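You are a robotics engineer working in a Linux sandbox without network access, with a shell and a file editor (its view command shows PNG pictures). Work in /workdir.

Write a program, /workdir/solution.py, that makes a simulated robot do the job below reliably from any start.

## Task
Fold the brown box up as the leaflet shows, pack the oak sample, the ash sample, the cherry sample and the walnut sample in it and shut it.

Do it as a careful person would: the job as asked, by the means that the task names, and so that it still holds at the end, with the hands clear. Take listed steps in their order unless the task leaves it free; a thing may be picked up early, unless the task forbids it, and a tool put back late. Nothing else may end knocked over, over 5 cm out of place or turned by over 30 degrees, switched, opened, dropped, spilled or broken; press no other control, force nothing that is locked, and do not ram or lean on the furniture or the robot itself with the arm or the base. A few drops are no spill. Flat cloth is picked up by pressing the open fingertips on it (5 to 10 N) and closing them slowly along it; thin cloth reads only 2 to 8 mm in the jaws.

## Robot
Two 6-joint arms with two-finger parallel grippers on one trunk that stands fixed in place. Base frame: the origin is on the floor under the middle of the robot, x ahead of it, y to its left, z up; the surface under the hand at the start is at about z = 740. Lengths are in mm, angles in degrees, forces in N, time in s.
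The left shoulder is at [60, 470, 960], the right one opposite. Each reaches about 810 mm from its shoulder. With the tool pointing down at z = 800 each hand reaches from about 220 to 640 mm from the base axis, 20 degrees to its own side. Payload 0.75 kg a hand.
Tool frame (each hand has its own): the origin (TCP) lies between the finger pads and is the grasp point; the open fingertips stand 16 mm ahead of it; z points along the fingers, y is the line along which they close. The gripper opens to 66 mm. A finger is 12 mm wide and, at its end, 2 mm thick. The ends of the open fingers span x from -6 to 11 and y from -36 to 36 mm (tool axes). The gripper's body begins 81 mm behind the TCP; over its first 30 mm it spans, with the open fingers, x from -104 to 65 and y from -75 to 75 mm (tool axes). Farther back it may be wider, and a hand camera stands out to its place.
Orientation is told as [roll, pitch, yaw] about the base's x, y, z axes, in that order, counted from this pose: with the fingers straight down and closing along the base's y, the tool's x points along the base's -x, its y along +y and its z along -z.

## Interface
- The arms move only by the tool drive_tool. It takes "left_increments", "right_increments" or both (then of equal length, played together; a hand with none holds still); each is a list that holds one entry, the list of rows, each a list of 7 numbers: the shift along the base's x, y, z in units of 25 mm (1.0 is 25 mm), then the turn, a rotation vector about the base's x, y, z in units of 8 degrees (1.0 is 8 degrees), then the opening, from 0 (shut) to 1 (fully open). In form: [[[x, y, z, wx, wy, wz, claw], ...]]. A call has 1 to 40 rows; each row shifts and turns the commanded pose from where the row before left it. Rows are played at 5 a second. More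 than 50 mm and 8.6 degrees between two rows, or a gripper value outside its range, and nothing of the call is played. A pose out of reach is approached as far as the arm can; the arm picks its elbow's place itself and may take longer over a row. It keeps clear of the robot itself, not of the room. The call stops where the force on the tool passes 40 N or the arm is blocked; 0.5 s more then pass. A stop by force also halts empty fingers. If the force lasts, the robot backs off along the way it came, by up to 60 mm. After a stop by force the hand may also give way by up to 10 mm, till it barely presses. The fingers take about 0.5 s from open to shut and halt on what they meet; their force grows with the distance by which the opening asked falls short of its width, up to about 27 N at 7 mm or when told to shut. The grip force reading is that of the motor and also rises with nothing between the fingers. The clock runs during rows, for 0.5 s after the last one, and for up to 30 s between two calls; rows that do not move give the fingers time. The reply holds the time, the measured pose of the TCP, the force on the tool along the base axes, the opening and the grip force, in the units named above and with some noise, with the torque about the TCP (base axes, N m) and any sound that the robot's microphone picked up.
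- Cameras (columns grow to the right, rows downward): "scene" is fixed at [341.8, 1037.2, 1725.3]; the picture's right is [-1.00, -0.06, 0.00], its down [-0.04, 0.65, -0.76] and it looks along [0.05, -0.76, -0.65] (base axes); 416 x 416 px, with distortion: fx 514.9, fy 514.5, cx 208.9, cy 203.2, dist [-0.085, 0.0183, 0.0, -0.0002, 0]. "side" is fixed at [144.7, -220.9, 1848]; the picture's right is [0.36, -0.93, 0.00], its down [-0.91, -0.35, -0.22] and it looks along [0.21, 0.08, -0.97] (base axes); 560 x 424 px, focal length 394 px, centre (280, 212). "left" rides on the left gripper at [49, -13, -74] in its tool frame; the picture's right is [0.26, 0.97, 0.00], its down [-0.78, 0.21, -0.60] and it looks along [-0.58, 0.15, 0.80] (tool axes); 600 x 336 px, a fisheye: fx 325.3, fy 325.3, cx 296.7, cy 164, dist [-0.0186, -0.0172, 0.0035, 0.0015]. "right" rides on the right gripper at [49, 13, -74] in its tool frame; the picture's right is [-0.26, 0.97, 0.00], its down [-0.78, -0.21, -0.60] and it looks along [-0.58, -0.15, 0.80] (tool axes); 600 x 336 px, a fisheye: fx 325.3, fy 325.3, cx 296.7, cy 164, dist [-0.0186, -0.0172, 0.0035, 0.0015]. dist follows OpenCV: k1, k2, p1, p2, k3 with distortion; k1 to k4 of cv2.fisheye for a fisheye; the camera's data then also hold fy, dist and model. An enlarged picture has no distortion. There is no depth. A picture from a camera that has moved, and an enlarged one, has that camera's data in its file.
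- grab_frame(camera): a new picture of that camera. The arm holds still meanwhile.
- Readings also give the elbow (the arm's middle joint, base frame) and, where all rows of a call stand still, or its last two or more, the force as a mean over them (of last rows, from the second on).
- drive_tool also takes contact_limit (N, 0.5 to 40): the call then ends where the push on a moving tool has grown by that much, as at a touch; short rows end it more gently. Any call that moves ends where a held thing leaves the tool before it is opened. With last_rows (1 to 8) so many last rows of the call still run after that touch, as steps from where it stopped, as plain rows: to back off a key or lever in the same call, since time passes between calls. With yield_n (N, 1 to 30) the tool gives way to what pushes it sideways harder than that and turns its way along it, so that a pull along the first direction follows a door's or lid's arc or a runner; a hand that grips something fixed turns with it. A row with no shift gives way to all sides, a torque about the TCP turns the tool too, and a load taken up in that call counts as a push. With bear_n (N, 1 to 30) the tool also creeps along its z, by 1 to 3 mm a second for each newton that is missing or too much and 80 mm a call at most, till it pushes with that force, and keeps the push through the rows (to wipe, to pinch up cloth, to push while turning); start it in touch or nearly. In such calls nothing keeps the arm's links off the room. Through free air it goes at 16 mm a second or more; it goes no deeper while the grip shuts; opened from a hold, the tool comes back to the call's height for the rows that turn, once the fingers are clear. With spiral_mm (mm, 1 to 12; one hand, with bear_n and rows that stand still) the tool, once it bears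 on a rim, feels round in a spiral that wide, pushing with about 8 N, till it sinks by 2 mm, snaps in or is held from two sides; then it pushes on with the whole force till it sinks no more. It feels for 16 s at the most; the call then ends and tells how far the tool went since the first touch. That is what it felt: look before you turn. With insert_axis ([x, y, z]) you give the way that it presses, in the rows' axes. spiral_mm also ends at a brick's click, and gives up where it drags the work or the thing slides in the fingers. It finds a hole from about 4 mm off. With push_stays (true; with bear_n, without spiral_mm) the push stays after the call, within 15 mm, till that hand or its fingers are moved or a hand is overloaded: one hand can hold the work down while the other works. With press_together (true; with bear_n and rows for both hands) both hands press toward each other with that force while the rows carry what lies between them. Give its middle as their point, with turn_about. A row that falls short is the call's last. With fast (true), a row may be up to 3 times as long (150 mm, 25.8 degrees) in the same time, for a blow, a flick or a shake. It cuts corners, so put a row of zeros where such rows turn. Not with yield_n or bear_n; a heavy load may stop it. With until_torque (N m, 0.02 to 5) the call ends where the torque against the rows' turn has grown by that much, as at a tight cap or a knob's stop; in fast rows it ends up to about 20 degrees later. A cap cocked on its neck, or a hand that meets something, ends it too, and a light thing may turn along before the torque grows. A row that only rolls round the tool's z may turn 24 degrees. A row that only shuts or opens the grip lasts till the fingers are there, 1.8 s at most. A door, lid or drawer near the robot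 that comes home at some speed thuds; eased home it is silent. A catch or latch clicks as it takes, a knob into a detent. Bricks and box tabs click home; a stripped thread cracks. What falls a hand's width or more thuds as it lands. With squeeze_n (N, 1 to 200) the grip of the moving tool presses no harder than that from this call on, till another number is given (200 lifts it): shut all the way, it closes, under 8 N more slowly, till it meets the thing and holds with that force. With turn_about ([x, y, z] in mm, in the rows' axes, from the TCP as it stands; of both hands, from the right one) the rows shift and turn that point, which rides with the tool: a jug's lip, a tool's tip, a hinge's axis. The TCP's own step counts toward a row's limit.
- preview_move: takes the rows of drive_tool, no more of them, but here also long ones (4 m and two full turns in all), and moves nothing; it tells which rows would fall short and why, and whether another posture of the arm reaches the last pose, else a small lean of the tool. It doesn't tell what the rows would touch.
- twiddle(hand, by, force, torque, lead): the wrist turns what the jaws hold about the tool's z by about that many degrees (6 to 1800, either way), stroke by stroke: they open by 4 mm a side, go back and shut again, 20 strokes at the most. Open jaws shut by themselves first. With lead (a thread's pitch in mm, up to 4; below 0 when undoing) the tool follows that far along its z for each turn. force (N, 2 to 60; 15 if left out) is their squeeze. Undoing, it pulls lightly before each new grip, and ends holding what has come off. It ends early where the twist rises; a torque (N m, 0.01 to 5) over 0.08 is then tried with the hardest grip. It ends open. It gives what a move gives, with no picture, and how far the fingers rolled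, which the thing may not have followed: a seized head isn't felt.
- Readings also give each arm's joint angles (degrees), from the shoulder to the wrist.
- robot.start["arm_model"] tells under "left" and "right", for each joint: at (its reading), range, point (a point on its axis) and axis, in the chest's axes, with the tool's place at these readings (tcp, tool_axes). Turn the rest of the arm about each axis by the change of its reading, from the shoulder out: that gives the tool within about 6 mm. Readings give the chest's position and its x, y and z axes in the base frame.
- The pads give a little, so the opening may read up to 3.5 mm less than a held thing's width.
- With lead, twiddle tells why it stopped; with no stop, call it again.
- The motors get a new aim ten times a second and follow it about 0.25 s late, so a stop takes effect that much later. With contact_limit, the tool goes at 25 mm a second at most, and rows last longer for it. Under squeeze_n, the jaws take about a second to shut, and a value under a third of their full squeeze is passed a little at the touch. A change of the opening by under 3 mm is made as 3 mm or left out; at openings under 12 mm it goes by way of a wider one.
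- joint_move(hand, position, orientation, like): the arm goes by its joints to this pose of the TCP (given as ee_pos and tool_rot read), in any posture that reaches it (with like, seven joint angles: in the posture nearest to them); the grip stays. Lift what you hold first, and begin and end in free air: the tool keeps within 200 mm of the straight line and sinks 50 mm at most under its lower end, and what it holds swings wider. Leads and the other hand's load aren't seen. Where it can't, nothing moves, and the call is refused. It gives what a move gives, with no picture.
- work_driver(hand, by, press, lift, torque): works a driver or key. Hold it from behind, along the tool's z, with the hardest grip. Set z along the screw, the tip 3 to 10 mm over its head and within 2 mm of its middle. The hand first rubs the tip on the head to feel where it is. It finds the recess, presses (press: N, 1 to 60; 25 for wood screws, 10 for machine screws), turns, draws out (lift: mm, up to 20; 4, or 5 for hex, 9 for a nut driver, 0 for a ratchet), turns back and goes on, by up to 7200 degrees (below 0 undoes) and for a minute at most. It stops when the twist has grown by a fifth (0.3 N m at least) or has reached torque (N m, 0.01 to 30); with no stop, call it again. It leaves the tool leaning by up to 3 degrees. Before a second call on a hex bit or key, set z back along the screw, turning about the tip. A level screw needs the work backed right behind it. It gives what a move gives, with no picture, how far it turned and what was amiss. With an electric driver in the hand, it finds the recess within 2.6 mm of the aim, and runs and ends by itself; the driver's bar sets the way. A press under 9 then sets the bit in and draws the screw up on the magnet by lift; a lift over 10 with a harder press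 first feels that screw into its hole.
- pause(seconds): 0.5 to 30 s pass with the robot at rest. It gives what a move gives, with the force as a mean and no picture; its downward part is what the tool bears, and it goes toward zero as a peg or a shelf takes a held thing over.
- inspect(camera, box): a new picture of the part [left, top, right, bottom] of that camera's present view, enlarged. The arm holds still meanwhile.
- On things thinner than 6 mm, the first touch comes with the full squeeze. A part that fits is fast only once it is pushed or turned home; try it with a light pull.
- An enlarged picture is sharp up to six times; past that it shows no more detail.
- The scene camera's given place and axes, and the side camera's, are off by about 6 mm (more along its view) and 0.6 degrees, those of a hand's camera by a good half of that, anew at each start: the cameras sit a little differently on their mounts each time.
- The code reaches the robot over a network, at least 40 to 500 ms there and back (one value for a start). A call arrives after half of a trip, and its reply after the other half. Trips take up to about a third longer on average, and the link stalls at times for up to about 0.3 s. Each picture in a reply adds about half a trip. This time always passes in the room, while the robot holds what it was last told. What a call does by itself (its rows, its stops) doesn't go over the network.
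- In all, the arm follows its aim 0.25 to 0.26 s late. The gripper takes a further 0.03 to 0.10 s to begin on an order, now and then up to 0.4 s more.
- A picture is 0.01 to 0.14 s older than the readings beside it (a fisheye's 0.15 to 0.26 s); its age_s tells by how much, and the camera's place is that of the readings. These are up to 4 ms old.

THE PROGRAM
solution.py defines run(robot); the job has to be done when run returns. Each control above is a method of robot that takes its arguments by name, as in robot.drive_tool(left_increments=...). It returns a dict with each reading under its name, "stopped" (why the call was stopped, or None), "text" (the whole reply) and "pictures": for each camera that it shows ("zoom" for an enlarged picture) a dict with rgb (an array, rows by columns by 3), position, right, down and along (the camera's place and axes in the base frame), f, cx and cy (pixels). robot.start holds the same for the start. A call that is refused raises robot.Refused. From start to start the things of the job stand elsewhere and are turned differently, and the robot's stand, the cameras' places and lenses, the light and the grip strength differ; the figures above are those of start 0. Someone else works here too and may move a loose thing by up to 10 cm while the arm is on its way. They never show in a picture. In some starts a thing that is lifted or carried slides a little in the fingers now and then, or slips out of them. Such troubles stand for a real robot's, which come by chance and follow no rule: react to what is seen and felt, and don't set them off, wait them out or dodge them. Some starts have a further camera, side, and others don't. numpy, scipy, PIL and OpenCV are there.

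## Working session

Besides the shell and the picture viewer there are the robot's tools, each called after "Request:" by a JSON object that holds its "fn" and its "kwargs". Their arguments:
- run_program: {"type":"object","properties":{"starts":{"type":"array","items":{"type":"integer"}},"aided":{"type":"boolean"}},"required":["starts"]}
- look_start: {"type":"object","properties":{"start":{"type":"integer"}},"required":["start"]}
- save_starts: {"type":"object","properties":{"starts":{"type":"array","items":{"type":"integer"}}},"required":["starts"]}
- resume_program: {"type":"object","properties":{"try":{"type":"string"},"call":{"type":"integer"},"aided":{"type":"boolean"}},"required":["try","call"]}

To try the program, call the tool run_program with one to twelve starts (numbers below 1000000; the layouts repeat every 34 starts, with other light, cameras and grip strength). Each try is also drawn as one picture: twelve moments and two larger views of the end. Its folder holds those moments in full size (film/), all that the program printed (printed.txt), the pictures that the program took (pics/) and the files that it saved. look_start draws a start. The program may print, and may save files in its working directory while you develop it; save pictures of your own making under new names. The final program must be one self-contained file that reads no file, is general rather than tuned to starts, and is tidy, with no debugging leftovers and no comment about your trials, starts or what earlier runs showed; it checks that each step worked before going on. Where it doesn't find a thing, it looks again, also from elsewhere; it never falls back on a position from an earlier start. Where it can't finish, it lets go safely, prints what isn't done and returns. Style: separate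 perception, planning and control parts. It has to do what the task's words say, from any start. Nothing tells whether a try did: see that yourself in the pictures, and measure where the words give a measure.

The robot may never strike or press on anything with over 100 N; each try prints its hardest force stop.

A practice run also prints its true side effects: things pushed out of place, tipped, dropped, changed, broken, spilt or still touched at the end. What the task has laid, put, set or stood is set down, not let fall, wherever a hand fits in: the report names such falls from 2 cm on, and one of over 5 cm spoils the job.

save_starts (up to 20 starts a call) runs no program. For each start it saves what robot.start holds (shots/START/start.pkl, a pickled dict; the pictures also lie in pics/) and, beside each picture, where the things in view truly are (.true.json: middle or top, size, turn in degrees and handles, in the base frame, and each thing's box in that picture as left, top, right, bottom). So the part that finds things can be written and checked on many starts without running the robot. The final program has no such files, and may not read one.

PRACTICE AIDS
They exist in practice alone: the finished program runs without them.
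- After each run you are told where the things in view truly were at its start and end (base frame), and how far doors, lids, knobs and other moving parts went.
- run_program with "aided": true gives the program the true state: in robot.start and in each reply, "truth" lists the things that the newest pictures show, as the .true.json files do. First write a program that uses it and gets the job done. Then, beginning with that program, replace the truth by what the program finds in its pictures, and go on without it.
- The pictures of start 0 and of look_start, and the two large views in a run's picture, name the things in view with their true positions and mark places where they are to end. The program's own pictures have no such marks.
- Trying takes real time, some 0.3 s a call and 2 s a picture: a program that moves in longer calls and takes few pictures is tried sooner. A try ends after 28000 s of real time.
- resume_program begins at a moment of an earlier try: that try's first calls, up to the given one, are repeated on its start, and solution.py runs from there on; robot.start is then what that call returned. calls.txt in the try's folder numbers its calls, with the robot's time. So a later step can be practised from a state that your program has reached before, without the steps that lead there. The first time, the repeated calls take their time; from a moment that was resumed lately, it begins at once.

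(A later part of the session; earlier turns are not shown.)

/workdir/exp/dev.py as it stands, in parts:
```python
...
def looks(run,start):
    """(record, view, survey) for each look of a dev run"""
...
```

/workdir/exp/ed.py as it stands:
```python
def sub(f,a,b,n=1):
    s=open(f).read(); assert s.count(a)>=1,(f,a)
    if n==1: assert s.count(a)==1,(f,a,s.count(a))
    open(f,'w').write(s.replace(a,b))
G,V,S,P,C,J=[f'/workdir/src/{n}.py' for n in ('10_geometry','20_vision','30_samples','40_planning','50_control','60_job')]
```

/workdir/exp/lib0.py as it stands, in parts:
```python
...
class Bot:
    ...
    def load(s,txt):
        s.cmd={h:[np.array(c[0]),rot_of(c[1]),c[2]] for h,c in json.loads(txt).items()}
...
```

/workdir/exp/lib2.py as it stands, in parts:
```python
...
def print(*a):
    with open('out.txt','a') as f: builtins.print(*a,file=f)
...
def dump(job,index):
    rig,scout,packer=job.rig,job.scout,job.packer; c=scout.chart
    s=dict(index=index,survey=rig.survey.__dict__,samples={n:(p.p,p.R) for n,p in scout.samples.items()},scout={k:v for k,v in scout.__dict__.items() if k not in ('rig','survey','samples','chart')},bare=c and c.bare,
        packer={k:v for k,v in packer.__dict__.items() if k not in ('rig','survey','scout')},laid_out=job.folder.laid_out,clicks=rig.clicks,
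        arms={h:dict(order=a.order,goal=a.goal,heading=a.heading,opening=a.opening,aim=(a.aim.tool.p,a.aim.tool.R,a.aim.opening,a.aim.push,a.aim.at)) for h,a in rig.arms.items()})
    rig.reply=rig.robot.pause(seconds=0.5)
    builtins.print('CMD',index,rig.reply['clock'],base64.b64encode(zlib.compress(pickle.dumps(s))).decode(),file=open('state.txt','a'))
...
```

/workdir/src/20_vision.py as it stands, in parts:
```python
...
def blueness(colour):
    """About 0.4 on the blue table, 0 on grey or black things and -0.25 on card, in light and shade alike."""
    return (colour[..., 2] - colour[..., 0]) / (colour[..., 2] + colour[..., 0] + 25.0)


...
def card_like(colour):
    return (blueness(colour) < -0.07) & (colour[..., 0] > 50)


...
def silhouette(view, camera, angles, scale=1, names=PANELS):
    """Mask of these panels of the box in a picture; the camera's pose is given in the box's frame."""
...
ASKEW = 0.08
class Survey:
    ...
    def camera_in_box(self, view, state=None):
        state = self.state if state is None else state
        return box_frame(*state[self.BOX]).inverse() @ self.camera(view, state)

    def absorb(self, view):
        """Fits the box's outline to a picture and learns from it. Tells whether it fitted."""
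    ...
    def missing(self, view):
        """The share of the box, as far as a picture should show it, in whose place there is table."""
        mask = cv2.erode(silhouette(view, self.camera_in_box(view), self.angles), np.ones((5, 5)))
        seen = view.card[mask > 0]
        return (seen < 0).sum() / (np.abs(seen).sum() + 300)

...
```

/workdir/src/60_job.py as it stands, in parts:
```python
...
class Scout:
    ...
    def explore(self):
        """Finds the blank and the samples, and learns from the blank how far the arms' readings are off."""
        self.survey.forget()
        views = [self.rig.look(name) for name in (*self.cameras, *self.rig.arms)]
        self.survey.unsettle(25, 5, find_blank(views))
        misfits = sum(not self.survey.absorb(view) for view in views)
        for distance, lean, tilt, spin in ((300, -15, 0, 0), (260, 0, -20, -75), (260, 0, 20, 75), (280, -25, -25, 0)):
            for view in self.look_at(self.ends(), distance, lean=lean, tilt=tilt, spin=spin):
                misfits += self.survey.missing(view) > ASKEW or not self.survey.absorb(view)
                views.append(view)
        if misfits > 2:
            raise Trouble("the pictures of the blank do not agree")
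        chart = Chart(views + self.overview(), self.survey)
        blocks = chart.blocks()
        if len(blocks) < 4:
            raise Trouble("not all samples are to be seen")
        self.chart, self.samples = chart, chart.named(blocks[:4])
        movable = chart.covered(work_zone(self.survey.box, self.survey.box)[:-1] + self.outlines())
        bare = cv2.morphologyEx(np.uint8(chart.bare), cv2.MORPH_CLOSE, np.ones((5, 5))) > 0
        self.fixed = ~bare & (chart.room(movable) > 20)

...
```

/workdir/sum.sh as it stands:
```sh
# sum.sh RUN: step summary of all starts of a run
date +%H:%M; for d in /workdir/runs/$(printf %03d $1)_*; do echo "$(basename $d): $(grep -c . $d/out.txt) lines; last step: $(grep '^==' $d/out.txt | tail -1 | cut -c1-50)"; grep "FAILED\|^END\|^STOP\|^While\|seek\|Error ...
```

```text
truly, at the start (base frame, mm): brown box middle [440.0, 14.0, 741.0], turned -170.0 degrees; oak sample middle [307.0, 247.0, 750.0], turned -8.0 degrees; brown box inside top [441.0, 12.0, 743.0], turned -170.0 degrees; ash sample middle [484.0, -466.0, 750.0], turned 29.0 degrees; cherry sample middle [496.0, 326.0, 750.0], turned -113.0 degrees; walnut sample middle [311.0, -475.0, 750.0], turned -151.0 degrees; brown box right front ear middle [310.0, 109.0, 741.0], turned to -0.0 degrees (shut 90.0, open 0.0); brown box front wall middle [419.0, 129.0, 741.0], turned to -0.0 degrees (shut 90.0, open 0.0); brown box right side middle [330.0, -6.0, 741.0], turned to 0.0 degrees (shut 90.0, open 0.0); brown box wall top middle [414.0, 157.0, 741.0], turned to -0.0 degrees (shut 90.0, open 0.0); brown box inner wall middle [409.0, 184.0, 741.0], turned to 0.0 degrees (shut 90.0, open 0.0); brown box left front ear middle [529.0, 149.0, 741.0], turned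 to -0.0 degrees (shut 90.0, open 0.0); brown box right back ear middle [351.0, -121.0, 741.0], turned to 0.0 degrees (shut 90.0, open 0.0); brown box left side middle [550.0, 34.0, 741.0], turned to 0.0 degrees (shut 90.0, open 0.0); brown box right lid wing middle [382.0, -232.0, 741.0], turned to 0.0 degrees (shut 90.0, open 0.0); brown box back wall middle [461.0, -101.0, 741.0], turned to -0.0 degrees (shut 90.0, open 0.0)
truly, at the end (base frame, mm): brown box middle [399.0, 66.0, 741.0], turned -180.0 degrees; brown box wall top middle [399.0, 154.0, 792.0], turned to 87.3 degrees (shut 90.0, open 0.0); brown box lid flap middle [399.0, 146.0, 768.0], turned to 86.5 degrees (shut 90.0, open 0.0); brown box front wall middle [399.0, 157.0, 767.0], turned to 89.4 degrees (shut 90.0, open 0.0); brown box inner wall middle [399.0, 150.0, 767.0], turned to 91.9 degrees (shut 90.0, open 0.0); brown box lid middle [399.0, 59.0, 790.0], turned to 93.2 degrees (shut 90.0, open 0.0); brown box left lid wing middle [477.0, 62.0, 771.0], turned to 101.7 degrees (shut 90.0, open 0.0); brown box right lid wing middle [321.0, 62.0, 771.0], turned to 100.0 degrees (shut 90.0, open 0.0); brown box left side middle [486.0, 66.0, 767.0], turned to 89.4 degrees (shut 90.0, open 0.0); brown box right side middle [312.0, 66.0, 767.0], turned to 89.4 degrees (shut 90.0, open 0.0); brown box back wall middle [399.0, -27.0, 767.0], turned to 87.6 degrees (shut 90.0, open 0.0)
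truly, parts that move: brown box right front ear turns from 90 (shut) to 0 (open) degrees: -0 at the start, -16.7 to 135.7 on the way, 89.6 at the end; brown box front wall turns from 90 (shut) to 0 (open) degrees: -0 at the start, -0.2 to 90.5 on the way, 89.4 at the end; brown box right side turns from 90 (shut) to 0 (open) degrees: 0 at the start, 0 to 142.2 on the way, 89.4 at the end; brown box wall top turns from 90 (shut) to 0 (open) degrees: -0 at the start, -0 to 105.5 on the way, 87.3 at the end; brown box inner wall turns from 90 (shut) to 0 (open) degrees: 0 at the start, 0 to 111.1 on the way, 91.9 at the end; brown box left front ear turns from 90 (shut) to 0 (open) degrees: -0 at the start, -26.1 to 148.9 on the way, 89.6 at the end; brown box right back ear turns from 90 (shut) to 0 (open) degrees: 0 at the start, -16.7 to 152.4 on the way, 89.5 at the end; brown box left side turns from 90 (shut) to 0 (open) degrees: 0 at the start, 0 to 145.7 on the way, 89.4 at the end

start 335885: the program ran to its end; ended at 880 s after 402 calls; force stops 0; side effects: none; picture: runs/077_start335885/film.png
truly, at the start (base frame, mm): brown box middle [364.0, -117.0, 741.0], turned 5.0 degrees; oak sample middle [235.0, 305.0, 750.0], turned 142.0 degrees; brown box inside top [364.0, -116.0, 743.0], turned 5.0 degrees; ash sample middle [291.0, -445.0, 750.0], turned 150.0 degrees; cherry sample middle [386.0, 359.0, 750.0], turned -78.0 degrees; walnut sample middle [497.0, -462.0, 750.0], turned -22.0 degrees; brown box lid middle [343.0, 110.0, 741.0], turned to 0.0 degrees (shut 90.0, open 0.0); brown box back wall middle [353.0, -1.0, 741.0], turned to -0.0 degrees (shut 90.0, open 0.0); brown box right lid wing middle [444.0,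 123.0, 741.0], turned to 0.0 degrees (shut 90.0, open 0.0); brown box left lid wing middle [241.0, 104.0, 741.0], turned to 0.0 degrees (shut 90.0, open 0.0); brown box wall top middle [377.0, -262.0, 741.0], turned to -0.0 degrees (shut 90.0, open 0.0); brown box inner wall middle [380.0, -290.0, 741.0], turned to 0.0 degrees (shut 90.0, open 0.0); brown box right back ear middle [464.0, 9.0, 741.0], turned to 0.0 degrees (shut 90.0, open 0.0); brown box left back ear middle [242.0, -12.0, 741.0], turned to 0.0 degrees (shut 90.0, open 0.0); brown box front wall middle [375.0, -234.0, 741.0], turned to -0.0 degrees (shut 90.0, open 0.0); brown box lid flap middle [333.0, 217.0, 741.0], turned to 0.0 degrees (shut 90.0, open 0.0)
truly, at the end (base frame, mm): cherry sample middle [366.0, -29.0, 753.0], turned -90.0 degrees; walnut sample middle [369.0, -108.0, 753.0], turned 90.0 degrees; brown box wall top middle [402.0, -165.0, 792.0], turned to 89.5 degrees (shut 90.0, open 0.0); brown box lid flap middle [401.0, -157.0, 770.0], turned to 86.9 degrees (shut 90.0, open 0.0); brown box front wall middle [402.0, -168.0, 767.0], turned to 89.4 degrees (shut 90.0, open 0.0); brown box inner wall middle [401.0, -161.0, 767.0], turned to 89.6 degrees (shut 90.0, open 0.0); brown box lid middle [400.0, -69.0, 791.0], turned to 92.8 degrees (shut 90.0, open 0.0); brown box right lid wing middle [478.0, -71.0, 772.0], turned to 101.6 degrees (shut 90.0, open 0.0); brown box left lid wing middle [321.0, -74.0, 772.0], turned to 99.7 degrees (shut 90.0, open 0.0); brown box right side middle [487.0, -75.0, 767.0], turned to 89.3 degrees (shut 90.0, open 0.0); brown box left side middle [313.0, -78.0, 767.0], turned to 89.3 degrees (shut 90.0, open 0.0); brown box back wall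 middle [398.0, 16.0, 767.0], turned to 87.5 degrees (shut 90.0, open 0.0); leaflet middle [686.0, -145.0, 873.0], turned -88.0 degrees
truly, parts that move: brown box lid turns from 90 (shut) to 0 (open) degrees: 0 at the start, -0.8 to 92.8 on the way, 92.8 at the end; brown box back wall turns from 90 (shut) to 0 (open) degrees: -0 at the start, -0.2 to 90.5 on the way, 87.5 at the end; brown box right lid wing turns from 90 (shut) to 0 (open) degrees: 0 at the start, 0 to 172 on the way, 101.6 at the end; brown box left lid wing turns from 90 (shut) to 0 (open) degrees: 0 at the start, 0 to 169.5 on the way, 99.7 at the end; brown box wall top turns from 90 (shut) to 0 (open) degrees: -0 at the start, -0 to 108.4 on the way, 89.5 at the end; brown box inner wall turns from 90 (shut) to 0 (open) degrees: 0 at the start, -0.8 to 110.7 on the way, 89.6 at the end; brown box right back ear turns from 90 (shut) to 0 (open) degrees: 0 at the start, -18 to 150.2 on the way, 89.4 at the end; brown box left back ear turns from 90 (shut) to 0 (open) degrees: 0 at the start, -9.4 to 152.6 on the way, 89.4 at the end

start 540787: the program ran to its end; ended at 934 s after 435 calls; force stops 0; side effects: none; picture: runs/077_start540787/film.png
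truly, at the start (base frame, mm): brown box middle [338.0, -18.0, 741.0], turned 167.0 degrees; oak sample middle [486.0, 413.0, 750.0], turned 109.0 degrees; brown box inside top [337.0, -19.0, 743.0], turned 167.0 degrees; ash sample middle [461.0, -334.0, 750.0], turned -145.0 degrees; cherry sample middle [246.0, 212.0, 750.0], turned 1.0 degrees; walnut sample middle [447.0, -457.0, 750.0], turned 121.0 degrees; brown box front wall middle [363.0, 96.0, 741.0], turned to -0.0 degrees (shut 90.0, open 0.0); brown box wall top middle [370.0, 124.0, 741.0], turned to -0.0 degrees (shut 90.0, open 0.0); brown box inner wall middle [376.0, 151.0, 741.0], turned to 0.0 degrees (shut 90.0, open 0.0); brown box right front ear middle [255.0, 122.0, 741.0], turned to -0.0 degrees (shut 90.0, open 0.0); brown box left front ear middle [472.0, 72.0, 741.0], turned to -0.0 degrees (shut 90.0, open 0.0); brown box right side middle [229.0, 7.0, 741.0], turned to 0.0 degrees (shut 90.0, open 0.0); brown box left side middle [447.0, -42.0, 741.0], turned to 0.0 degrees (shut 90.0, open 0.0); brown box left lid wing middle [386.0, -266.0, 741.0], turned to 0.0 degrees (shut 90.0, open 0.0); brown box lid middle [287.0, -240.0, 741.0], turned to 0.0 degrees (shut 90.0, open 0.0); brown box left back ear middle [421.0, -156.0, 741.0], turned to 0.0 degrees (shut 90.0, open 0.0)
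truly, at the end (base frame, mm): brown box middle [395.0, 65.0, 741.0], turned 179.0 degrees; brown box wall top middle [397.0, 154.0, 791.0], turned to 90.8 degrees (shut 90.0, open 0.0); brown box lid flap middle [397.0, 146.0, 770.0], turned to 87.0 degrees (shut 90.0, open 0.0); brown box front wall middle [397.0, 157.0, 767.0], turned to 89.4 degrees (shut 90.0, open 0.0); brown box inner wall middle [397.0, 150.0, 767.0], turned to 88.4 degrees (shut 90.0, open 0.0); brown box lid middle [395.0, 58.0, 791.0], turned to 92.6 degrees (shut 90.0, open 0.0); brown box left lid wing middle [473.0, 60.0, 772.0], turned to 101.7 degrees (shut 90.0, open 0.0); brown box right lid wing middle [317.0, 63.0, 772.0], turned to 100.7 degrees (shut 90.0, open 0.0); brown box left side middle [482.0, 64.0, 767.0], turned to 89.3 degrees (shut 90.0, open 0.0); brown box right side middle [309.0, 67.0, 767.0], turned to 89.3 degrees (shut 90.0, open 0.0); brown box back wall middle [394.0, -27.0, 767.0], turned to 87.6 degrees (shut 90.0, open 0.0); leaflet middle [725.0, -31.0, 873.0], turned -98.0 degrees
truly, parts that move: brown box front wall turns from 90 (shut) to 0 (open) degrees: -0 at the start, -0.2 to 90.5 on the way, 89.4 at the end; brown box wall top turns from 90 (shut) to 0 (open) degrees: -0 at the start, -0 to 115 on the way, 90.8 at the end; brown box inner wall turns from 90 (shut) to 0 (open) degrees: 0 at the start, -1.5 to 111.6 on the way, 88.4 at the end; brown box right front ear turns from 90 (shut) to 0 (open) degrees: -0 at the start, -24.1 to 140.1 on the way, 89.6 at the end; brown box left front ear turns from 90 (shut) to 0 (open) degrees: -0 at the start, -31.6 to 147.5 on the way, 89.6 at the end; brown box right side turns from 90 (shut)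 to 0 (open) degrees: 0 at the start, 0 to 144.9 on the way, 89.3 at the end; brown box left side turns from 90 (shut) to 0 (open) degrees: 0 at the start, 0 to 147.7 on the way, 89.3 at the end; brown box left lid wing turns from 90 (shut) to 0 (open) degrees: 0 at the start, 0 to 172 on the way, 101.7 at the end
```

```bash
cd /workdir && ./sum.sh 77 | cut -c1-200; cp -r src src_bak_run77; cat runs/077_start225382/out.txt | cut -c1-150 | head -60
```

```text
19:55
077_start138412: 433 lines; last step: == 23 checking that its wings are in real 1139 wal
END real 1148 clock 890 wt=87 lf=86 fw=89 iw=92 l=93 llw=102 rlw=100 ls=89 rs=89 bw=88 wal[367, 17, 753]90/0
077_start225382: 83 lines; last step: == 0 finding the box and the samples real 0 oak[61
While finding the box and the samples: the pictures of the blank do not agree.
While finding the box and the samples: the pictures of the blank do not agree.
While finding the box and the samples: the pictures of the blank do not agree.
FAILED 0 finding the box and the samples
END real 159 clock 85  oak[619, 347, 750]-23/0 ash[535, -373, 750]34/0 che[312, 320, 750]72/0 wal[412, -495, 750]19/0
077_start230038: 447 lines; last step: == 23 checking that its wings are in real 1313 che
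END real 1321 clock 1074 wt=89 lf=87 fw=89 iw=90 l=93 llw=102 rlw=102 ls=89 rs=91 bw=88 che[376, -16, 753]-89/0 wal[377, -100, 753]-89/0
077_start278149: 475 lines; last step: == 23 checking that its wings are in real 1186 che
STOP stopped in row 4 (right hand): the held thing left the tool; the commanded pose is now the measured one []
STOP stopped in row 4 (left hand): the held thing left the tool; the commanded pose is now the measured one []
STOP stopped in row 3 (right hand): the held thing left the tool; the commanded pose is now the measured one []
END real 1193 clock 968 wt=91 lf=87 fw=89 iw=88 l=93 rlw=101 llw=99 rs=89 ls=89 bw=88 che[354, -16, 753]96/0 wal[363, -100, 753]-85/0
077_start291780: 464 lines; last step: == 23 checking that its wings are in real 1184 che
END real 1193 clock 919 wt=84 lf=87 iw=95 fw=90 l=93 rlw=102 llw=101 rs=89 ls=89 bw=88 che[366, -15, 753]89/0 wal[366, -94, 753]89/0
077_start335885: 418 lines; last step: == 23 checking that its wings are in real 1088 che
END real 1096 clock 878 wt=90 lf=87 fw=89 iw=90 l=93 rlw=102 llw=100 rs=89 ls=89 bw=88 che[366, -29, 753]-90/0 wal[369, -108, 753]90/0
077_start373313: 468 lines; last step: == 23 checking that its wings are in real 1179 che
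END real 1187 clock 923 wt=89 lf=86 fw=89 iw=90 l=93 rlw=101 llw=98 ls=89 rs=89 bw=88 che[373, -12, 753]90/0 wal[372, -92, 753]90/0
077_start540643: 468 lines; last step: == 23 checking that its wings are in real 1247 che
STOP stopped in row 3 (right hand): the held thing left the tool; the commanded pose is now the measured one []
END real 1254 clock 961 wt=90 fw=89 lf=86 iw=89 l=93 rlw=102 llw=102 rs=89 ls=89 bw=88 che[365, -14, 753]89/0 wal[363, -92, 753]88/0
077_start540787: 451 lines; last step: == 23 checking that its wings are in real 1165 wal
STOP stopped in row 3 (left hand): the held thing left the tool; the commanded pose is now the measured one []
END real 1173 clock 932 wt=91 lf=87 fw=89 iw=88 l=93 llw=102 rlw=101 ls=89 rs=89 bw=88 wal[363, 18, 753]-91/0
077_start557616: 481 lines; last step: == 23 checking that its wings are in real 1245 che
  seek [357 -66] -6 was [397. -66.   2.] | 
STOP stopped in row 3 (right hand): the held thing left the tool; the commanded pose is now the measured one []
END real 1253 clock 956 wt=86 lf=87 iw=94 fw=89 l=93 rlw=102 llw=101 rs=89 ls=89 bw=88 che[377, -9, 753]88/0 wal[374, -93, 753]88/0
077_start900515: 460 lines; last step: == 23 checking that its wings are in real 1262 ash
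END real 1269 clock 1056 wt=90 lf=87 fw=89 iw=89 l=93 llw=101 rlw=102 ls=89 rs=89 bw=88 ash[438, -102, 753]-90/0 che[375, -25, 753]-88/0 wal[377, -104, 753]91/0
077_start926633: 449 lines; last step: == 23 checking that its wings are in real 1158 che
  seek [387 -66] -6 was [397. -66.   2.] | 
STOP stopped in row 3 (right hand): the held thing left the tool; the commanded pose is now the measured one []
STOP stopped in row 1 (right hand): the held thing left the tool; the commanded pose is now the measured one []
END real 1166 clock 924 wt=90 lf=87 fw=89 iw=90 l=93 llw=101 rlw=102 ls=89 rs=89 bw=88 che[371, -12, 753]90/0 wal[369, -93, 753]90/0
== 0 finding the box and the samples real 0 oak[619, 347, 750]-23/0 ash[535, -373, 750]34/0 che[312, 320, 750]72/0 wal[412, -495, 750]19/0
  see scene True [327.  412.    0.1   0.9] [ 449.5 -118.6   32.9] [-0.5  6.4 -0.1] B(1,0,0)
  see side True [442.  617.    0.2   0.7] [ 450.5 -116.2   32.8] [ 1.   2.4 -0.1] B(-1,-1,0)
  see left False [0 0 0 0] [ 450.5 -116.2   32.8] [0. 0. 0.] B(-1,-1,0)
  see right True [ 96.  139.    0.1   1.4] [ 452.8 -118.3   32.9] [ 2.3 -2.1  0.1] B(-2,2,0)
5 explore<attempt L[43 338 191] e[0 -2 -2] F[0 -7 0] w66 R[-148 -53 192] e[1 0 0] F[6 0 1] w66  B(-2,2,0)  
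  missing left 0.299 | 
  missing right 0.003 | 
  see right True [238.  363.    0.1   1. ] [ 451.8 -119.3   32.8] [-1.  -1.  -0.1] B(-1,2,0)
9 explore<attempt L[22 306 157] e[0 2 1] F[1 -6 -1] w66 R[-118 -24 154] e[-1 -0 -2] F[5 -0 -1] w66  B(-1,2,0)  
  missing left 0.168 | 
  missing right 0.008 | 
  see right True [171.  217.    0.1   1.6] [ 451.6 -119.    32.8] [-0.3  0.3 -0. ] B(-1,2,0)
16 explore<attempt L[76 311 153] e[-1 -1 -3] F[-0 1 0] w66 R[-112 -81 158] e[1 -1 2] F[2 -1 -1] w66  B(-1,2,0)  
  missing left 0.060 | 
  see left True [101.  355.    0.2   2.3] [ 450.4 -116.6   32.9] [-1.2  2.4  0.1] B(-1,-1,0)
  missing right 0.006 | 
  see right True [217.  263.    0.1   1.1] [ 450.9 -116.5   33. ] [0.5 0.  0. ] B(-2,-1,0)
21 explore<attempt L[126 314 163] e[2 0 1] F[-0 2 1] w66 R[-106 -127 163] e[-1 -1 1] F[-6 2 0] w66  B(-2,-1,0)  
  missing left 0.189 | 
  missing right 0.005 | 
  see right True [198.  396.    0.1   1.8] [ 450.1 -117.6   33. ] [-0.8 -1.   0. ] B(-0,-0,-0)
While finding the box and the samples: the pictures of the blank do not agree.
22 let_go<attempt L[126 313 163] e[1 -0 1] F[2 -2 2] w66  B(-0,-0,-0)  
23 lift<let_go L[125 316 170] e[-1 2 -2] F[-0 0 -3] w66  B(-0,-0,-0)  
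25 let_go<attempt R[-104 -125 161] e[0 1 -1] F[-7 1 -1] w66  B(-0,-0,-0)  
25 lift<let_go R[-105 -125 169] e[-1 1 -3] F[0 -0 -2] w66  B(-0,-0,-0)  
29 recover<attempt L[249 478 131] e[-2 -0 1] F[5 -4 -1] w66 R[-209 -226 127] e[-2 1 -3] F[4 -3 -2] w66  B(-0,-0,-0)  
  see scene True [285.  410.    0.1   0.8] [ 450.1 -119.6   32.9] [ 0.1  5.4 -0.1] B(1,1,0)
  see side True [494.  615.    0.2   0.7] [ 450.8 -117.2   32.8] [ 0.7  2.4 -0.1] B(-1,-0,0)
  see left False [0 0 0 0] [ 450.8 -117.2   32.8] [0. 0. 0.] B(-1,-0,0)
  see right False [0 0 0 0] [ 450.8 -117.2   32.8] [0. 0. 0.] B(-1,-0,0)
35 explore<attempt L[42 339 189] e[-1 1 -3] F[-1 2 -1] w66 R[-145 -53 191] e[2 2 -2] F[-3 0 -0] w66  B(-1,-0,0)  
  missing left 0.301 | 
  missing right 0.027 | 
  see right True [243.  349.    0.1   1.5] [ 452.9 -120.3   32.8] [ 2.1 -3.1  0. ] B(-1,4,0)
39 explore<attempt L[24 304 159] e[3 -1 3] F[2 -4 -1] w66 R[-119 -24 158] e[-1 -1 2] F[3 1 -2] w66  B(-1,4,0)  
  missing left 0.166 | 
  missing right 0.010 | 
  see right True [161.  219.    0.1   1.2] [ 453.5 -119.5   32.9] [0.6 0.8 0.1] B(-2,3,0)
46 explore<attempt L[73 314 154] e[-3 0 -2] F[-0 -1 1] w66 R[-111 -78 156] e[3 -0 -0] F[2 0 1] w66  B(-2,3,0)  
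  missing left 0.063 | 
  see left True [102.  341.    0.2   2.4] [ 451.3 -116.3   32.9] [-2.2  3.3  0. ] B(-2,-1,0)
  missing right 0.006 | 
  see right True [210.  255.    0.1   1. ] [ 452.  -116.6   33. ] [ 0.7 -0.3  0.1] B(-2,-0,0)
50 explore<attempt L[126 315 164] e[3 1 2] F[-4 7 -0] w66 R[-108 -126 163] e[-2 -0 1] F[-8 1 -0] w66  B(-2,-0,0)  
  missing left 0.197 | 
  missing right 0.005 | 
  see right True [191.  402.    0.1   1.7] [ 450.9 -117.7   33. ] [-1.1 -1.1  0. ] B(-1,0,-0)
While finding the box and the samples: the pictures of the blank do not agree.
52 let_go<attempt L[125 313 163] e[1 -1 0] F[-1 2 1] w66  B(-1,0,-0)  
53 lift<let_go L[124 313 171] e[-1 -1 -1] F[-0 0 -4] w66  B(-1,0,-0)  
54 let_go<attempt R[-105 -127 162] e[-0 -1 0] F[-7 1 -0] w66  B(-1,0,-0)  
55 lift<let_go R[-103 -127 170] e[2 -2 -2] F[-1 -1 -2] w66  B(-1,0,-0)  
59 recover<attempt L[248 477 131] e[-2 -2 1] F[4 -4 -1] w66 R[-206 -223 130] e[2 2 0] F[4 -2 -2] w66  B(-1,0,-0)  
  see scene True [280.  414.    0.1   0.8] [ 449.9 -119.6   32.9] [-0.1  5.4 -0.1] B(1,1,0)
  see side True [495.  615.    0.2   0.7] [ 450.7 -117.1   32.8] [ 0.8  2.5 -0.1] B(-1,-0,0)
  see left False [0 0 0 0] [ 450.7 -117.1   32.8] [0. 0. 0.] B(-1,-0,0)
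  see right True [ 27.  144.    0.1   0.8] [ 450.4 -117.9   32.7] [-0.3 -0.8 -0.1] B(-0,0,0)
65 explore<attempt L[45 340 191] e[1 1 -2] F[-0 4 -1] w66 R[-151 -56 192] e[-5 -1 -1] F[-5 -1 -1] w66  B(-0,0,0)  
```

View /workdir/runs/077_start225382/film.png

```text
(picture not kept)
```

```bash
cd /workdir && cat > /tmp/v.py <<'E'
exec(open('/workdir/exp/dev.py').read())
L=[x for x in looks(77,225382) if x[0]['name']=='left'][1:5]
rows=[]
for l,v,s in (L[0],L[3]):
    m=silhouette(v,s.camera_in_box(v),{})
    c=np.zeros_like(v.rgb); c[v.card>0]=(200,150,60); c[v.card<0]=(40,90,220); c[m>0]=c[m>0]//2+60
    rows.append(np.hstack([v.rgb,c]))
    bad=(v.card<0)&(cv2.erode(m,np.ones((9,9)))>0); print(np.percentile(v.colour[bad],[10,50,90],axis=0), np.percentile(v.colour[(v.card<0)&(m==0)],[10,50,90],axis=0))
Image.fromarray(np.vstack(rows)).save('/tmp/m.png')
E
timeout 100 python3 /tmp/v.py
```

```text
[[ 72.5 145.8 211.5]
 [ 91.9 169.6 239.6]
 [123.9 196.  254.7]] [[ 91.3 174.4 237.6]
 [112.7 199.7 254.5]
 [130.1 211.6 255. ]]
[[ 80.8 143.4 193.5]
 [143.2 198.8 243.2]
 [177.9 222.1 254.4]] [[ 80.4 161.5 236.4]
 [112.4 198.5 254.5]
 [161.  222.3 255. ]]
```

View /tmp/m.png

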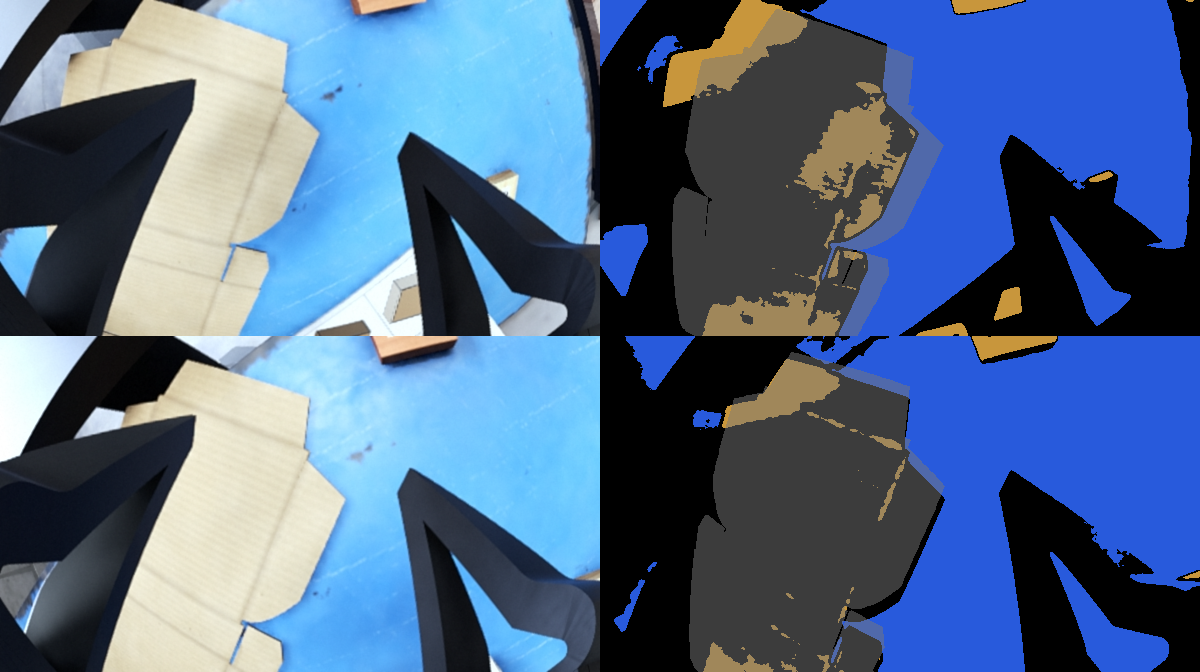

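```bash
cd /workdir && cat > /tmp/col.py <<'E'
exec(open('/workdir/exp/dev.py').read())
import signal
from multiprocessing import Pool
signal.alarm(550)
def work(d):
    run,st=int(d.split('/')[-1][:3]),d.split('start')[1]
    try: L=looks(run,st)
    except Exception as e: return []
    out=[]
    for l,v,s in L[6:60]:
        m=silhouette(v,s.camera_in_box(v),s.angles)
        ins=cv2.erode(m,np.ones((21,21) if l['name'] in('left','right') else (7,7)))>0
        c=v.colour[ins]; c=c[(c[:,0]>90)&(blueness(c)<0.03)]
        if len(c)>1500: out.append((run,st,l['name'],l['tag'],l['png'],c[::max(1,len(c)//400)]))
    return out
with Pool(2) as P: R=sum(P.map(work,sorted(glob.glob('/workdir/runs/07[37]_*')+glob.glob('/workdir/runs/05[89]_*'))),[])
pickle.dump(R,open('/tmp/col.pkl','wb')); print(len(R))
E
timeout 560 python3 /tmp/col.py; cat > /tmp/col2.py <<'E'
exec(open('/workdir/exp/dev.py').read())
R=pickle.load(open('/tmp/col.pkl','rb'))
import collections
np.set_printoptions(precision=3)
by=collections.defaultdict(list)
for r in R: by[r[1],r[2]].append(r[5])
rows=[]
for k,v in by.items():
    c=np.vstack(v); b=blueness(c)
    worst=min((card_like(x).mean() for x in v))
    rows.append((round(card_like(c).mean(),2),round(worst,2),k,[round(float(np.percentile(b[(c[:,0]>=lo)&(c[:,0]<hi)],75)),3) if ((c[:,0]>=lo)&(c[:,0]<hi)).sum()>60 else None for lo,hi in ((90,140),(140,180),(180,210),(210,230),(230,245),(245,256))]))
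for r in sorted(rows)[:16]: print(r)
print(len(rows)); print(sorted(rows)[len(rows)//2])
E
python3 /tmp/col2.py
```

```text
2464
(np.float64(0.4), np.float64(0.08), ('225382', 'left'), [None, -0.115, -0.081, -0.056, -0.054, -0.052])
(np.float64(0.76), np.float64(0.54), ('11348', 'side'), [-0.14, -0.112, -0.072, -0.059, None, None])
(np.float64(0.89), np.float64(0.23), ('11348', 'right'), [-0.169, -0.153, -0.12, -0.083, -0.076, -0.061])
(np.float64(0.9), np.float64(0.44), ('1731', 'left'), [None, None, -0.172, -0.151, -0.132, -0.087])
(np.float64(0.92), np.float64(0.86), ('583100', 'side'), [0.011, -0.186, -0.187, -0.155, -0.131, -0.113])
(np.float64(0.93), np.float64(0.86), ('1075', 'side'), [0.026, -0.212, -0.194, -0.163, -0.131, None])
(np.float64(0.93), np.float64(0.93), ('3424', 'side'), [None, None, -0.22, None, None, None])
(np.float64(0.95), np.float64(0.83), ('26433', 'scene'), [-0.029, -0.22, -0.212, -0.191, -0.171, -0.14])
(np.float64(0.95), np.float64(0.9), ('278149', 'side'), [0.001, -0.251, -0.215, -0.182, None, None])
(np.float64(0.96), np.float64(0.67), ('225382', 'right'), [None, -0.169, -0.144, -0.111, -0.102, -0.076])
(np.float64(0.96), np.float64(0.93), ('230038', 'scene'), [-0.159, -0.135, -0.11, -0.088, None, None])
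(np.float64(0.97), np.float64(0.94), ('3071', 'scene'), [-0.08, -0.159, -0.122, -0.106, None, None])
(np.float64(0.98), np.float64(0.56), ('70706', 'right'), [-0.178, -0.146, -0.123, None, None, None])
(np.float64(0.98), np.float64(0.6), ('6859', 'left'), [-0.237, -0.207, -0.185, -0.14, -0.12, -0.088])
(np.float64(0.98), np.float64(0.63), ('138412', 'right'), [-0.181, -0.147, -0.131, None, None, None])
(np.float64(0.98), np.float64(0.96), ('11348', 'scene'), [-0.118, -0.12, -0.107, -0.089, None, None])
190
(np.float64(1.0), np.float64(0.99), ('138412', 'scene'), [-0.194, -0.174, -0.152, None, None, None])
```

```bash
cd /workdir && cat src/30_samples.py; cat exp/inbox.py
```

```text
class Chart:
    """A top view of the table made of several pictures: where it is bare, and where wood lies on it."""

    STEP, CORNER = 4.0, vec(100, -760)
    GROUND = table_grid(STEP, CORNER)

    def __init__(self, views, survey):
        self.bare = np.zeros(self.GROUND.shape[:2], bool)
        wood, table = np.zeros((2, *self.bare.shape), np.float32)
        self.colour = np.zeros(self.GROUND.shape, np.float32)
        for view in views:
            camera = survey.camera(view)
            self.bare |= table_like(view.sample(view.project(self.GROUND, camera)))
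            points = self.GROUND + 0.7 * SAMPLE[2] * Z
            pixels = view.project(points, camera)
            colour = view.sample(pixels)
            box = silhouette(view, survey.camera_in_box(view), survey.angles)
            hidden = cv2.remap(cv2.dilate(box, np.ones((5, 5))), *np.float32(pixels.transpose(2, 0, 1)), cv2.INTER_NEAREST)
            steep = camera.p[2] - points[..., 2] > 0.4 * np.linalg.norm(camera.p - points, axis=2)
            woody = wood_like(colour) & steep & (hidden == 0)
            wood += woody
            table += table_like(colour) & steep
            self.colour += colour * woody[..., None]
        self.colour /= np.maximum(wood, 1)[..., None]
        self.woody = (wood - table) / (wood + table + 0.1)

    def cells(self, points):
        """Row and column of base-frame points."""
        cells = np.round((np.asarray(points)[..., :2] - self.CORNER) / self.STEP).astype(int)
        return tuple(np.moveaxis(np.clip(cells, 0, np.array(self.bare.shape) - 1), -1, 0))

    def covered(self, outlines):
        """Mask of the cells under these convex outlines."""
        mask = np.zeros(self.bare.shape, np.uint8)
        for outline in outlines:
            cv2.fillConvexPoly(mask, cv2.convexHull(np.column_stack(self.cells(outline)[::-1]).astype(np.int32)), 1)
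        return mask > 0

    def room(self, mask):
        """How far each cell is from the nearest one of a mask."""
        return cv2.distanceTransform((~mask).astype(np.uint8), cv2.DIST_L2, 5) * self.STEP

    def blocks(self, least=0.62):
        """Rough poses of sample-sized pieces of wood with table round them, the clearest first."""
        offsets = np.stack(np.mgrid[-16:17, -16:17], -1) * self.STEP
        yaws, scores = range(0, 180, 10), []
        for yaw in yaws:
            beyond = (np.abs(offsets @ turn(Z, yaw)[:2, :2]) - SAMPLE[:2] / 2).max(-1)
            inside, around = beyond < -1, (beyond > 7) & (beyond < 19)
            scores.append(cv2.filter2D(self.woody, -1, (inside / inside.sum() - around / around.sum()) / 2))
        best, which = np.max(scores, 0), np.argmax(scores, 0)
        found = []
        while best.max() > least:
            cell = np.unravel_index(best.argmax(), best.shape)
            found.append(on_table(*self.GROUND[cell][:2], yaws[which[cell]]))
            best[np.linalg.norm(self.GROUND - self.GROUND[cell], axis=2) < SAMPLE[1]] = 0
        return found

    def named(self, poses):
        """Tells four samples apart: cherry and walnut are the red ones, walnut darker; oak is yellower than ash."""
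        def tint(pose):
            return np.median(self.colour[self.cells(pose @ (SAMPLE_CORNERS * 0.7))], axis=0) + 1

        poses = sorted(poses, key=lambda pose: tint(pose)[0] / tint(pose)[1])
        oak, ash = sorted(poses[:2], key=lambda pose: tint(pose)[2] / tint(pose)[1])
        walnut, cherry = sorted(poses[2:], key=lambda pose: tint(pose)[0])
        return {"oak": oak, "ash": ash, "cherry": cherry, "walnut": walnut}


def fit_sample(view, camera, guess):
    """The pose of a sample from its outline against the table, or None if that does not fit."""
    x = vec(*guess.p[:2], guess.yaw)
    shares = np.linspace(0.1, 0.9, 14)[:, None, None]
    for reach in (14, 8, 5, 3):
        corners = view.project(on_table(*x) @ SAMPLE_CORNERS, camera)
        starts = cv2.convexHull(np.float32(corners), returnPoints=False)[:, 0]
        ends = np.roll(starts, -1)
        points = (SAMPLE_CORNERS[starts] * (1 - shares) + SAMPLE_CORNERS[ends] * shares).reshape(-1, 3)
        normals = np.tile([unit(side[::-1] * (1, -1)) for side in corners[ends] - corners[starts]], (len(shares), 1))
        pixels = view.project(on_table(*x) @ points, camera)
        offset, clear = edge_offsets(view, pixels, normals, reach, lambda colour: ~table_like(colour))
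        if clear.mean() < 0.45:
            return None

        def gaps(x):
            return (((view.project(on_table(*x) @ points, camera) - pixels) * normals).sum(1) - offset)[clear]

        x = least_squares(gaps, x, loss="cauchy", f_scale=reach / 3, max_nfev=20).x
    return on_table(*x) if np.median(np.abs(gaps(x))) < 2 else None


def samples_in_box(view, camera, box):
    """Poses of the samples that lie flat in the box. Each shows as a light label, or in a glare as a light top."""
    half = vec(FLOOR_X, FLOOR_Y)
    blue = view.sample(view.project(box @ table_grid(1, -half, half, CARD + SAMPLE[2]), camera))[..., 2]
    found = []
    for level in range(250, 50, -6):
        for contour in cv2.findContours(np.uint8(blue > level), cv2.RETR_EXTERNAL, cv2.CHAIN_APPROX_NONE)[0]:
            (column, row), sides, angle = cv2.minAreaRect(contour)
            middle = vec(*((row, column) - half), CARD)
            if (any(np.abs(np.sort(sides)[::-1] + 1 - size).max() < 3.5 for size in (LABEL, SAMPLE[:2]))
                    and cv2.contourArea(contour) > 0.75 * np.prod(sides) and (np.abs(middle[:2]) < half - 16).all()
                    and all(np.linalg.norm(box @ middle - pose.p) > 30 for pose in found)):
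                along = box.R @ turn(Z, -angle - 90 * (sides[0] < sides[1])) @ Y
                found.append(Pose(box @ middle, np.column_stack([along, np.cross(Z, along), Z])))
    return found
exec(open('/workdir/exp/dev.py').read())
for run in sys.argv[1:]:
  for d in sorted(glob.glob(f'/workdir/runs/{int(run):03d}_*')):
    st=d.split('start')[1]; A=looks(run,st)
    L=[x for x in A if x[0]['tag'].startswith(('see_lid<shut','see_lid<raise')) and x[1].joints is not None]
    if not L: continue
    out=f'{run} {st}'
    for l,v,s in L[:2]:
        F=samples_in_box(v,s.camera(v),s.box); out+=f' | n={len(F)}'
        T=[t for t in l['truth'] or [] if t['name'].endswith('sample')]
        for p in F:
            if T:
                t=min(T,key=lambda t:np.linalg.norm(p.p[:2]-t['centre'][:2])); out+=f" {np.round(p.p[:2]-t['centre'][:2]).astype(int)}{wrap(2*(p.yaw-t['yaw']))/2:.0f}"
    if int(run)>=65:
        out+='\n    entry'
        for l,v,s in [x for x in A if x[0]['tag'].startswith('stow')][::3]:
            b=s.state[36:].copy(); m=s.missing(v); s.unsettle(3,1); ok=s.absorb(v); out+=f' {v.name[0]} {m:.3f} {ok} {s.quality[0]} {s.state[36:]-b}'
    print(out,flush=True)
```

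```bash
cd /workdir && cat > /tmp/e3.py <<'E'
exec(open('exp/ed.py').read())
sub(V,'''    return (blueness(colour) < -0.07) & (colour[..., 0] > 50)''','''    red = colour[..., 0]
    return (blueness(colour) < np.interp(red, (130, 220), (-0.07, -0.025))) & (red > 50)''')
sub(V,'''"""About 0.4 on the blue table, 0 on grey or black things and -0.25 on card, in light and shade alike."""''','''"""About 0.4 on the blue table, 0 on grey or black things and -0.2 on card; nearer to 0 in a glare."""''')
sub(J,'''misfits += self.survey.missing(view) > ASKEW or not self.survey.absorb(view)''','''misfits += not self.survey.absorb(view) or self.survey.missing(view) > ASKEW''')
E
python3 /tmp/e3.py; python3 -c "
import random; random.seed(78)
for i in range(6): print([random.randrange(1000,999999) for _ in range(20)])"; ls shots | wc -l; df -h /workdir | tail -1
```

```text
[855042, 197774, 101687, 315796, 970297, 698099, 766903, 914949, 270840, 780509, 449249, 945042, 36805, 688358, 155445, 929192, 684092, 421176, 810698, 696508]
[198864, 968232, 731424, 495044, 398231, 573446, 10857, 875512, 965650, 248060, 759244, 184132, 365299, 446028, 354878, 664012, 427396, 737720, 883206, 195799]
[184197, 818419, 791653, 901737, 378927, 383813, 57484, 216751, 811573, 107210, 205507, 152145, 489852, 306566, 153847, 626081, 676220, 917609, 551400, 270512]
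[748836, 976893, 884766, 176598, 656641, 525572, 702432, 782401, 730131, 946591, 410190, 957611, 973343, 761515, 87960, 761526, 908490, 532975, 2648, 116926]
[481767, 709502, 383581, 239609, 454284, 829890, 91036, 432193, 429751, 201015, 711853, 922800, 703473, 138316, 7645, 605769, 835619, 393602, 330192, 845330]
[566905, 578042, 318490, 128432, 705481, 579928, 529519, 846284, 917910, 672267, 60447, 217619, 417516, 166084, 2486, 24607, 941499, 114058, 466106, 756287]
40
/dev/vda        252G  4.4G   77G   6% /
```

Request:
{"fn": "save_starts", "kwargs": {"starts": [855042,197774,101687,315796,970297,698099,766903,914949,270840,780509,449249,945042,36805,688358,155445,929192,684092,421176,810698,696508]}}

```text
shots/855042: start.pkl, pics/000_scene.true.json, pics/000_right.true.json, pics/000_left.true.json, pics/000_side.true.json
shots/197774: start.pkl, pics/000_scene.true.json, pics/000_right.true.json, pics/000_left.true.json, pics/000_side.true.json
shots/101687: start.pkl, pics/000_scene.true.json, pics/000_right.true.json, pics/000_left.true.json, pics/000_side.true.json
shots/315796: start.pkl, pics/000_scene.true.json, pics/000_right.true.json, pics/000_left.true.json, pics/000_side.true.json
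shots/970297: start.pkl, pics/000_scene.true.json, pics/000_right.true.json, pics/000_left.true.json, pics/000_side.true.json
shots/698099: start.pkl, pics/000_scene.true.json, pics/000_right.true.json, pics/000_left.true.json, pics/000_side.true.json
shots/766903: start.pkl, pics/000_scene.true.json, pics/000_right.true.json, pics/000_left.true.json, pics/000_side.true.json
shots/914949: start.pkl, pics/000_scene.true.json, pics/000_right.true.json, pics/000_left.true.json, pics/000_side.true.json
shots/270840: start.pkl, pics/000_scene.true.json, pics/000_right.true.json, pics/000_left.true.json, pics/000_side.true.json
shots/780509: start.pkl, pics/000_scene.true.json, pics/000_right.true.json, pics/000_left.true.json, pics/000_side.true.json
shots/449249: start.pkl, pics/000_scene.true.json, pics/000_right.true.json, pics/000_left.true.json, pics/000_side.true.json
shots/945042: start.pkl, pics/000_scene.true.json, pics/000_right.true.json, pics/000_left.true.json, pics/000_side.true.json
shots/36805: start.pkl, pics/000_scene.true.json, pics/000_right.true.json, pics/000_left.true.json, pics/000_side.true.json
shots/688358: start.pkl, pics/000_scene.true.json, pics/000_right.true.json, pics/000_left.true.json, pics/000_side.true.json
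shots/155445: start.pkl, pics/000_scene.true.json, pics/000_right.true.json, pics/000_left.true.json, pics/000_side.true.json
shots/929192: start.pkl, pics/000_scene.true.json, pics/000_right.true.json, pics/000_left.true.json, pics/000_side.true.json
shots/684092: start.pkl, pics/000_scene.true.json, pics/000_right.true.json, pics/000_left.true.json, pics/000_side.true.json
shots/421176: start.pkl, pics/000_scene.true.json, pics/000_right.true.json, pics/000_left.true.json, pics/000_side.true.json
shots/810698: start.pkl, pics/000_scene.true.json, pics/000_right.true.json, pics/000_left.true.json, pics/000_side.true.json
shots/696508: start.pkl, pics/000_scene.true.json, pics/000_right.true.json, pics/000_left.true.json, pics/000_side.true.json
```

Request:
{"fn": "save_starts", "kwargs": {"starts": [198864,968232,731424,495044,398231,573446,10857,875512,965650,248060,759244,184132,365299,446028,354878,664012,427396,737720,883206,195799]}}

```text
shots/198864: start.pkl, pics/000_scene.true.json, pics/000_right.true.json, pics/000_left.true.json, pics/000_side.true.json
shots/968232: start.pkl, pics/000_scene.true.json, pics/000_right.true.json, pics/000_left.true.json, pics/000_side.true.json
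shots/731424: start.pkl, pics/000_scene.true.json, pics/000_right.true.json, pics/000_left.true.json, pics/000_side.true.json
shots/495044: start.pkl, pics/000_scene.true.json, pics/000_right.true.json, pics/000_left.true.json, pics/000_side.true.json
shots/398231: start.pkl, pics/000_scene.true.json, pics/000_right.true.json, pics/000_left.true.json, pics/000_side.true.json
shots/573446: start.pkl, pics/000_scene.true.json, pics/000_right.true.json, pics/000_left.true.json, pics/000_side.true.json
shots/10857: start.pkl, pics/000_scene.true.json, pics/000_right.true.json, pics/000_left.true.json, pics/000_side.true.json
shots/875512: start.pkl, pics/000_scene.true.json, pics/000_right.true.json, pics/000_left.true.json, pics/000_side.true.json
shots/965650: start.pkl, pics/000_scene.true.json, pics/000_right.true.json, pics/000_left.true.json, pics/000_side.true.json
shots/248060: start.pkl, pics/000_scene.true.json, pics/000_right.true.json, pics/000_left.true.json, pics/000_side.true.json
shots/759244: start.pkl, pics/000_scene.true.json, pics/000_right.true.json, pics/000_left.true.json, pics/000_side.true.json
shots/184132: start.pkl, pics/000_scene.true.json, pics/000_right.true.json, pics/000_left.true.json, pics/000_side.true.json
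shots/365299: start.pkl, pics/000_scene.true.json, pics/000_right.true.json, pics/000_left.true.json, pics/000_side.true.json
shots/446028: start.pkl, pics/000_scene.true.json, pics/000_right.true.json, pics/000_left.true.json, pics/000_side.true.json
shots/354878: start.pkl, pics/000_scene.true.json, pics/000_right.true.json, pics/000_left.true.json, pics/000_side.true.json
shots/664012: start.pkl, pics/000_scene.true.json, pics/000_right.true.json, pics/000_left.true.json, pics/000_side.true.json
shots/427396: start.pkl, pics/000_scene.true.json, pics/000_right.true.json, pics/000_left.true.json, pics/000_side.true.json
shots/737720: start.pkl, pics/000_scene.true.json, pics/000_right.true.json, pics/000_left.true.json, pics/000_side.true.json
shots/883206: start.pkl, pics/000_scene.true.json, pics/000_right.true.json, pics/000_left.true.json, pics/000_side.true.json
shots/195799: start.pkl, pics/000_scene.true.json, pics/000_right.true.json, pics/000_left.true.json, pics/000_side.true.json
```

Request:
{"fn": "save_starts", "kwargs": {"starts": [184197,818419,791653,901737,378927,383813,57484,216751,811573,107210,205507,152145,489852,306566,153847,626081,676220,917609,551400,270512]}}

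```text
shots/184197: start.pkl, pics/000_scene.true.json, pics/000_right.true.json, pics/000_left.true.json, pics/000_side.true.json
shots/818419: start.pkl, pics/000_scene.true.json, pics/000_right.true.json, pics/000_left.true.json, pics/000_side.true.json
shots/791653: start.pkl, pics/000_scene.true.json, pics/000_right.true.json, pics/000_left.true.json, pics/000_side.true.json
shots/901737: start.pkl, pics/000_scene.true.json, pics/000_right.true.json, pics/000_left.true.json, pics/000_side.true.json
shots/378927: start.pkl, pics/000_scene.true.json, pics/000_right.true.json, pics/000_left.true.json, pics/000_side.true.json
shots/383813: start.pkl, pics/000_scene.true.json, pics/000_right.true.json, pics/000_left.true.json, pics/000_side.true.json
shots/57484: start.pkl, pics/000_scene.true.json, pics/000_right.true.json, pics/000_left.true.json, pics/000_side.true.json
shots/216751: start.pkl, pics/000_scene.true.json, pics/000_right.true.json, pics/000_left.true.json, pics/000_side.true.json
shots/811573: start.pkl, pics/000_scene.true.json, pics/000_right.true.json, pics/000_left.true.json, pics/000_side.true.json
shots/107210: start.pkl, pics/000_scene.true.json, pics/000_right.true.json, pics/000_left.true.json, pics/000_side.true.json
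shots/205507: start.pkl, pics/000_scene.true.json, pics/000_right.true.json, pics/000_left.true.json, pics/000_side.true.json
shots/152145: start.pkl, pics/000_scene.true.json, pics/000_right.true.json, pics/000_left.true.json, pics/000_side.true.json
shots/489852: start.pkl, pics/000_scene.true.json, pics/000_right.true.json, pics/000_left.true.json, pics/000_side.true.json
shots/306566: start.pkl, pics/000_scene.true.json, pics/000_right.true.json, pics/000_left.true.json, pics/000_side.true.json
shots/153847: start.pkl, pics/000_scene.true.json, pics/000_right.true.json, pics/000_left.true.json, pics/000_side.true.json
shots/626081: start.pkl, pics/000_scene.true.json, pics/000_right.true.json, pics/000_left.true.json, pics/000_side.true.json
shots/676220: start.pkl, pics/000_scene.true.json, pics/000_right.true.json, pics/000_left.true.json, pics/000_side.true.json
shots/917609: start.pkl, pics/000_scene.true.json, pics/000_right.true.json, pics/000_left.true.json, pics/000_side.true.json
shots/551400: start.pkl, pics/000_scene.true.json, pics/000_right.true.json, pics/000_left.true.json, pics/000_side.true.json
shots/270512: start.pkl, pics/000_scene.true.json, pics/000_right.true.json, pics/000_left.true.json, pics/000_side.true.json
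```

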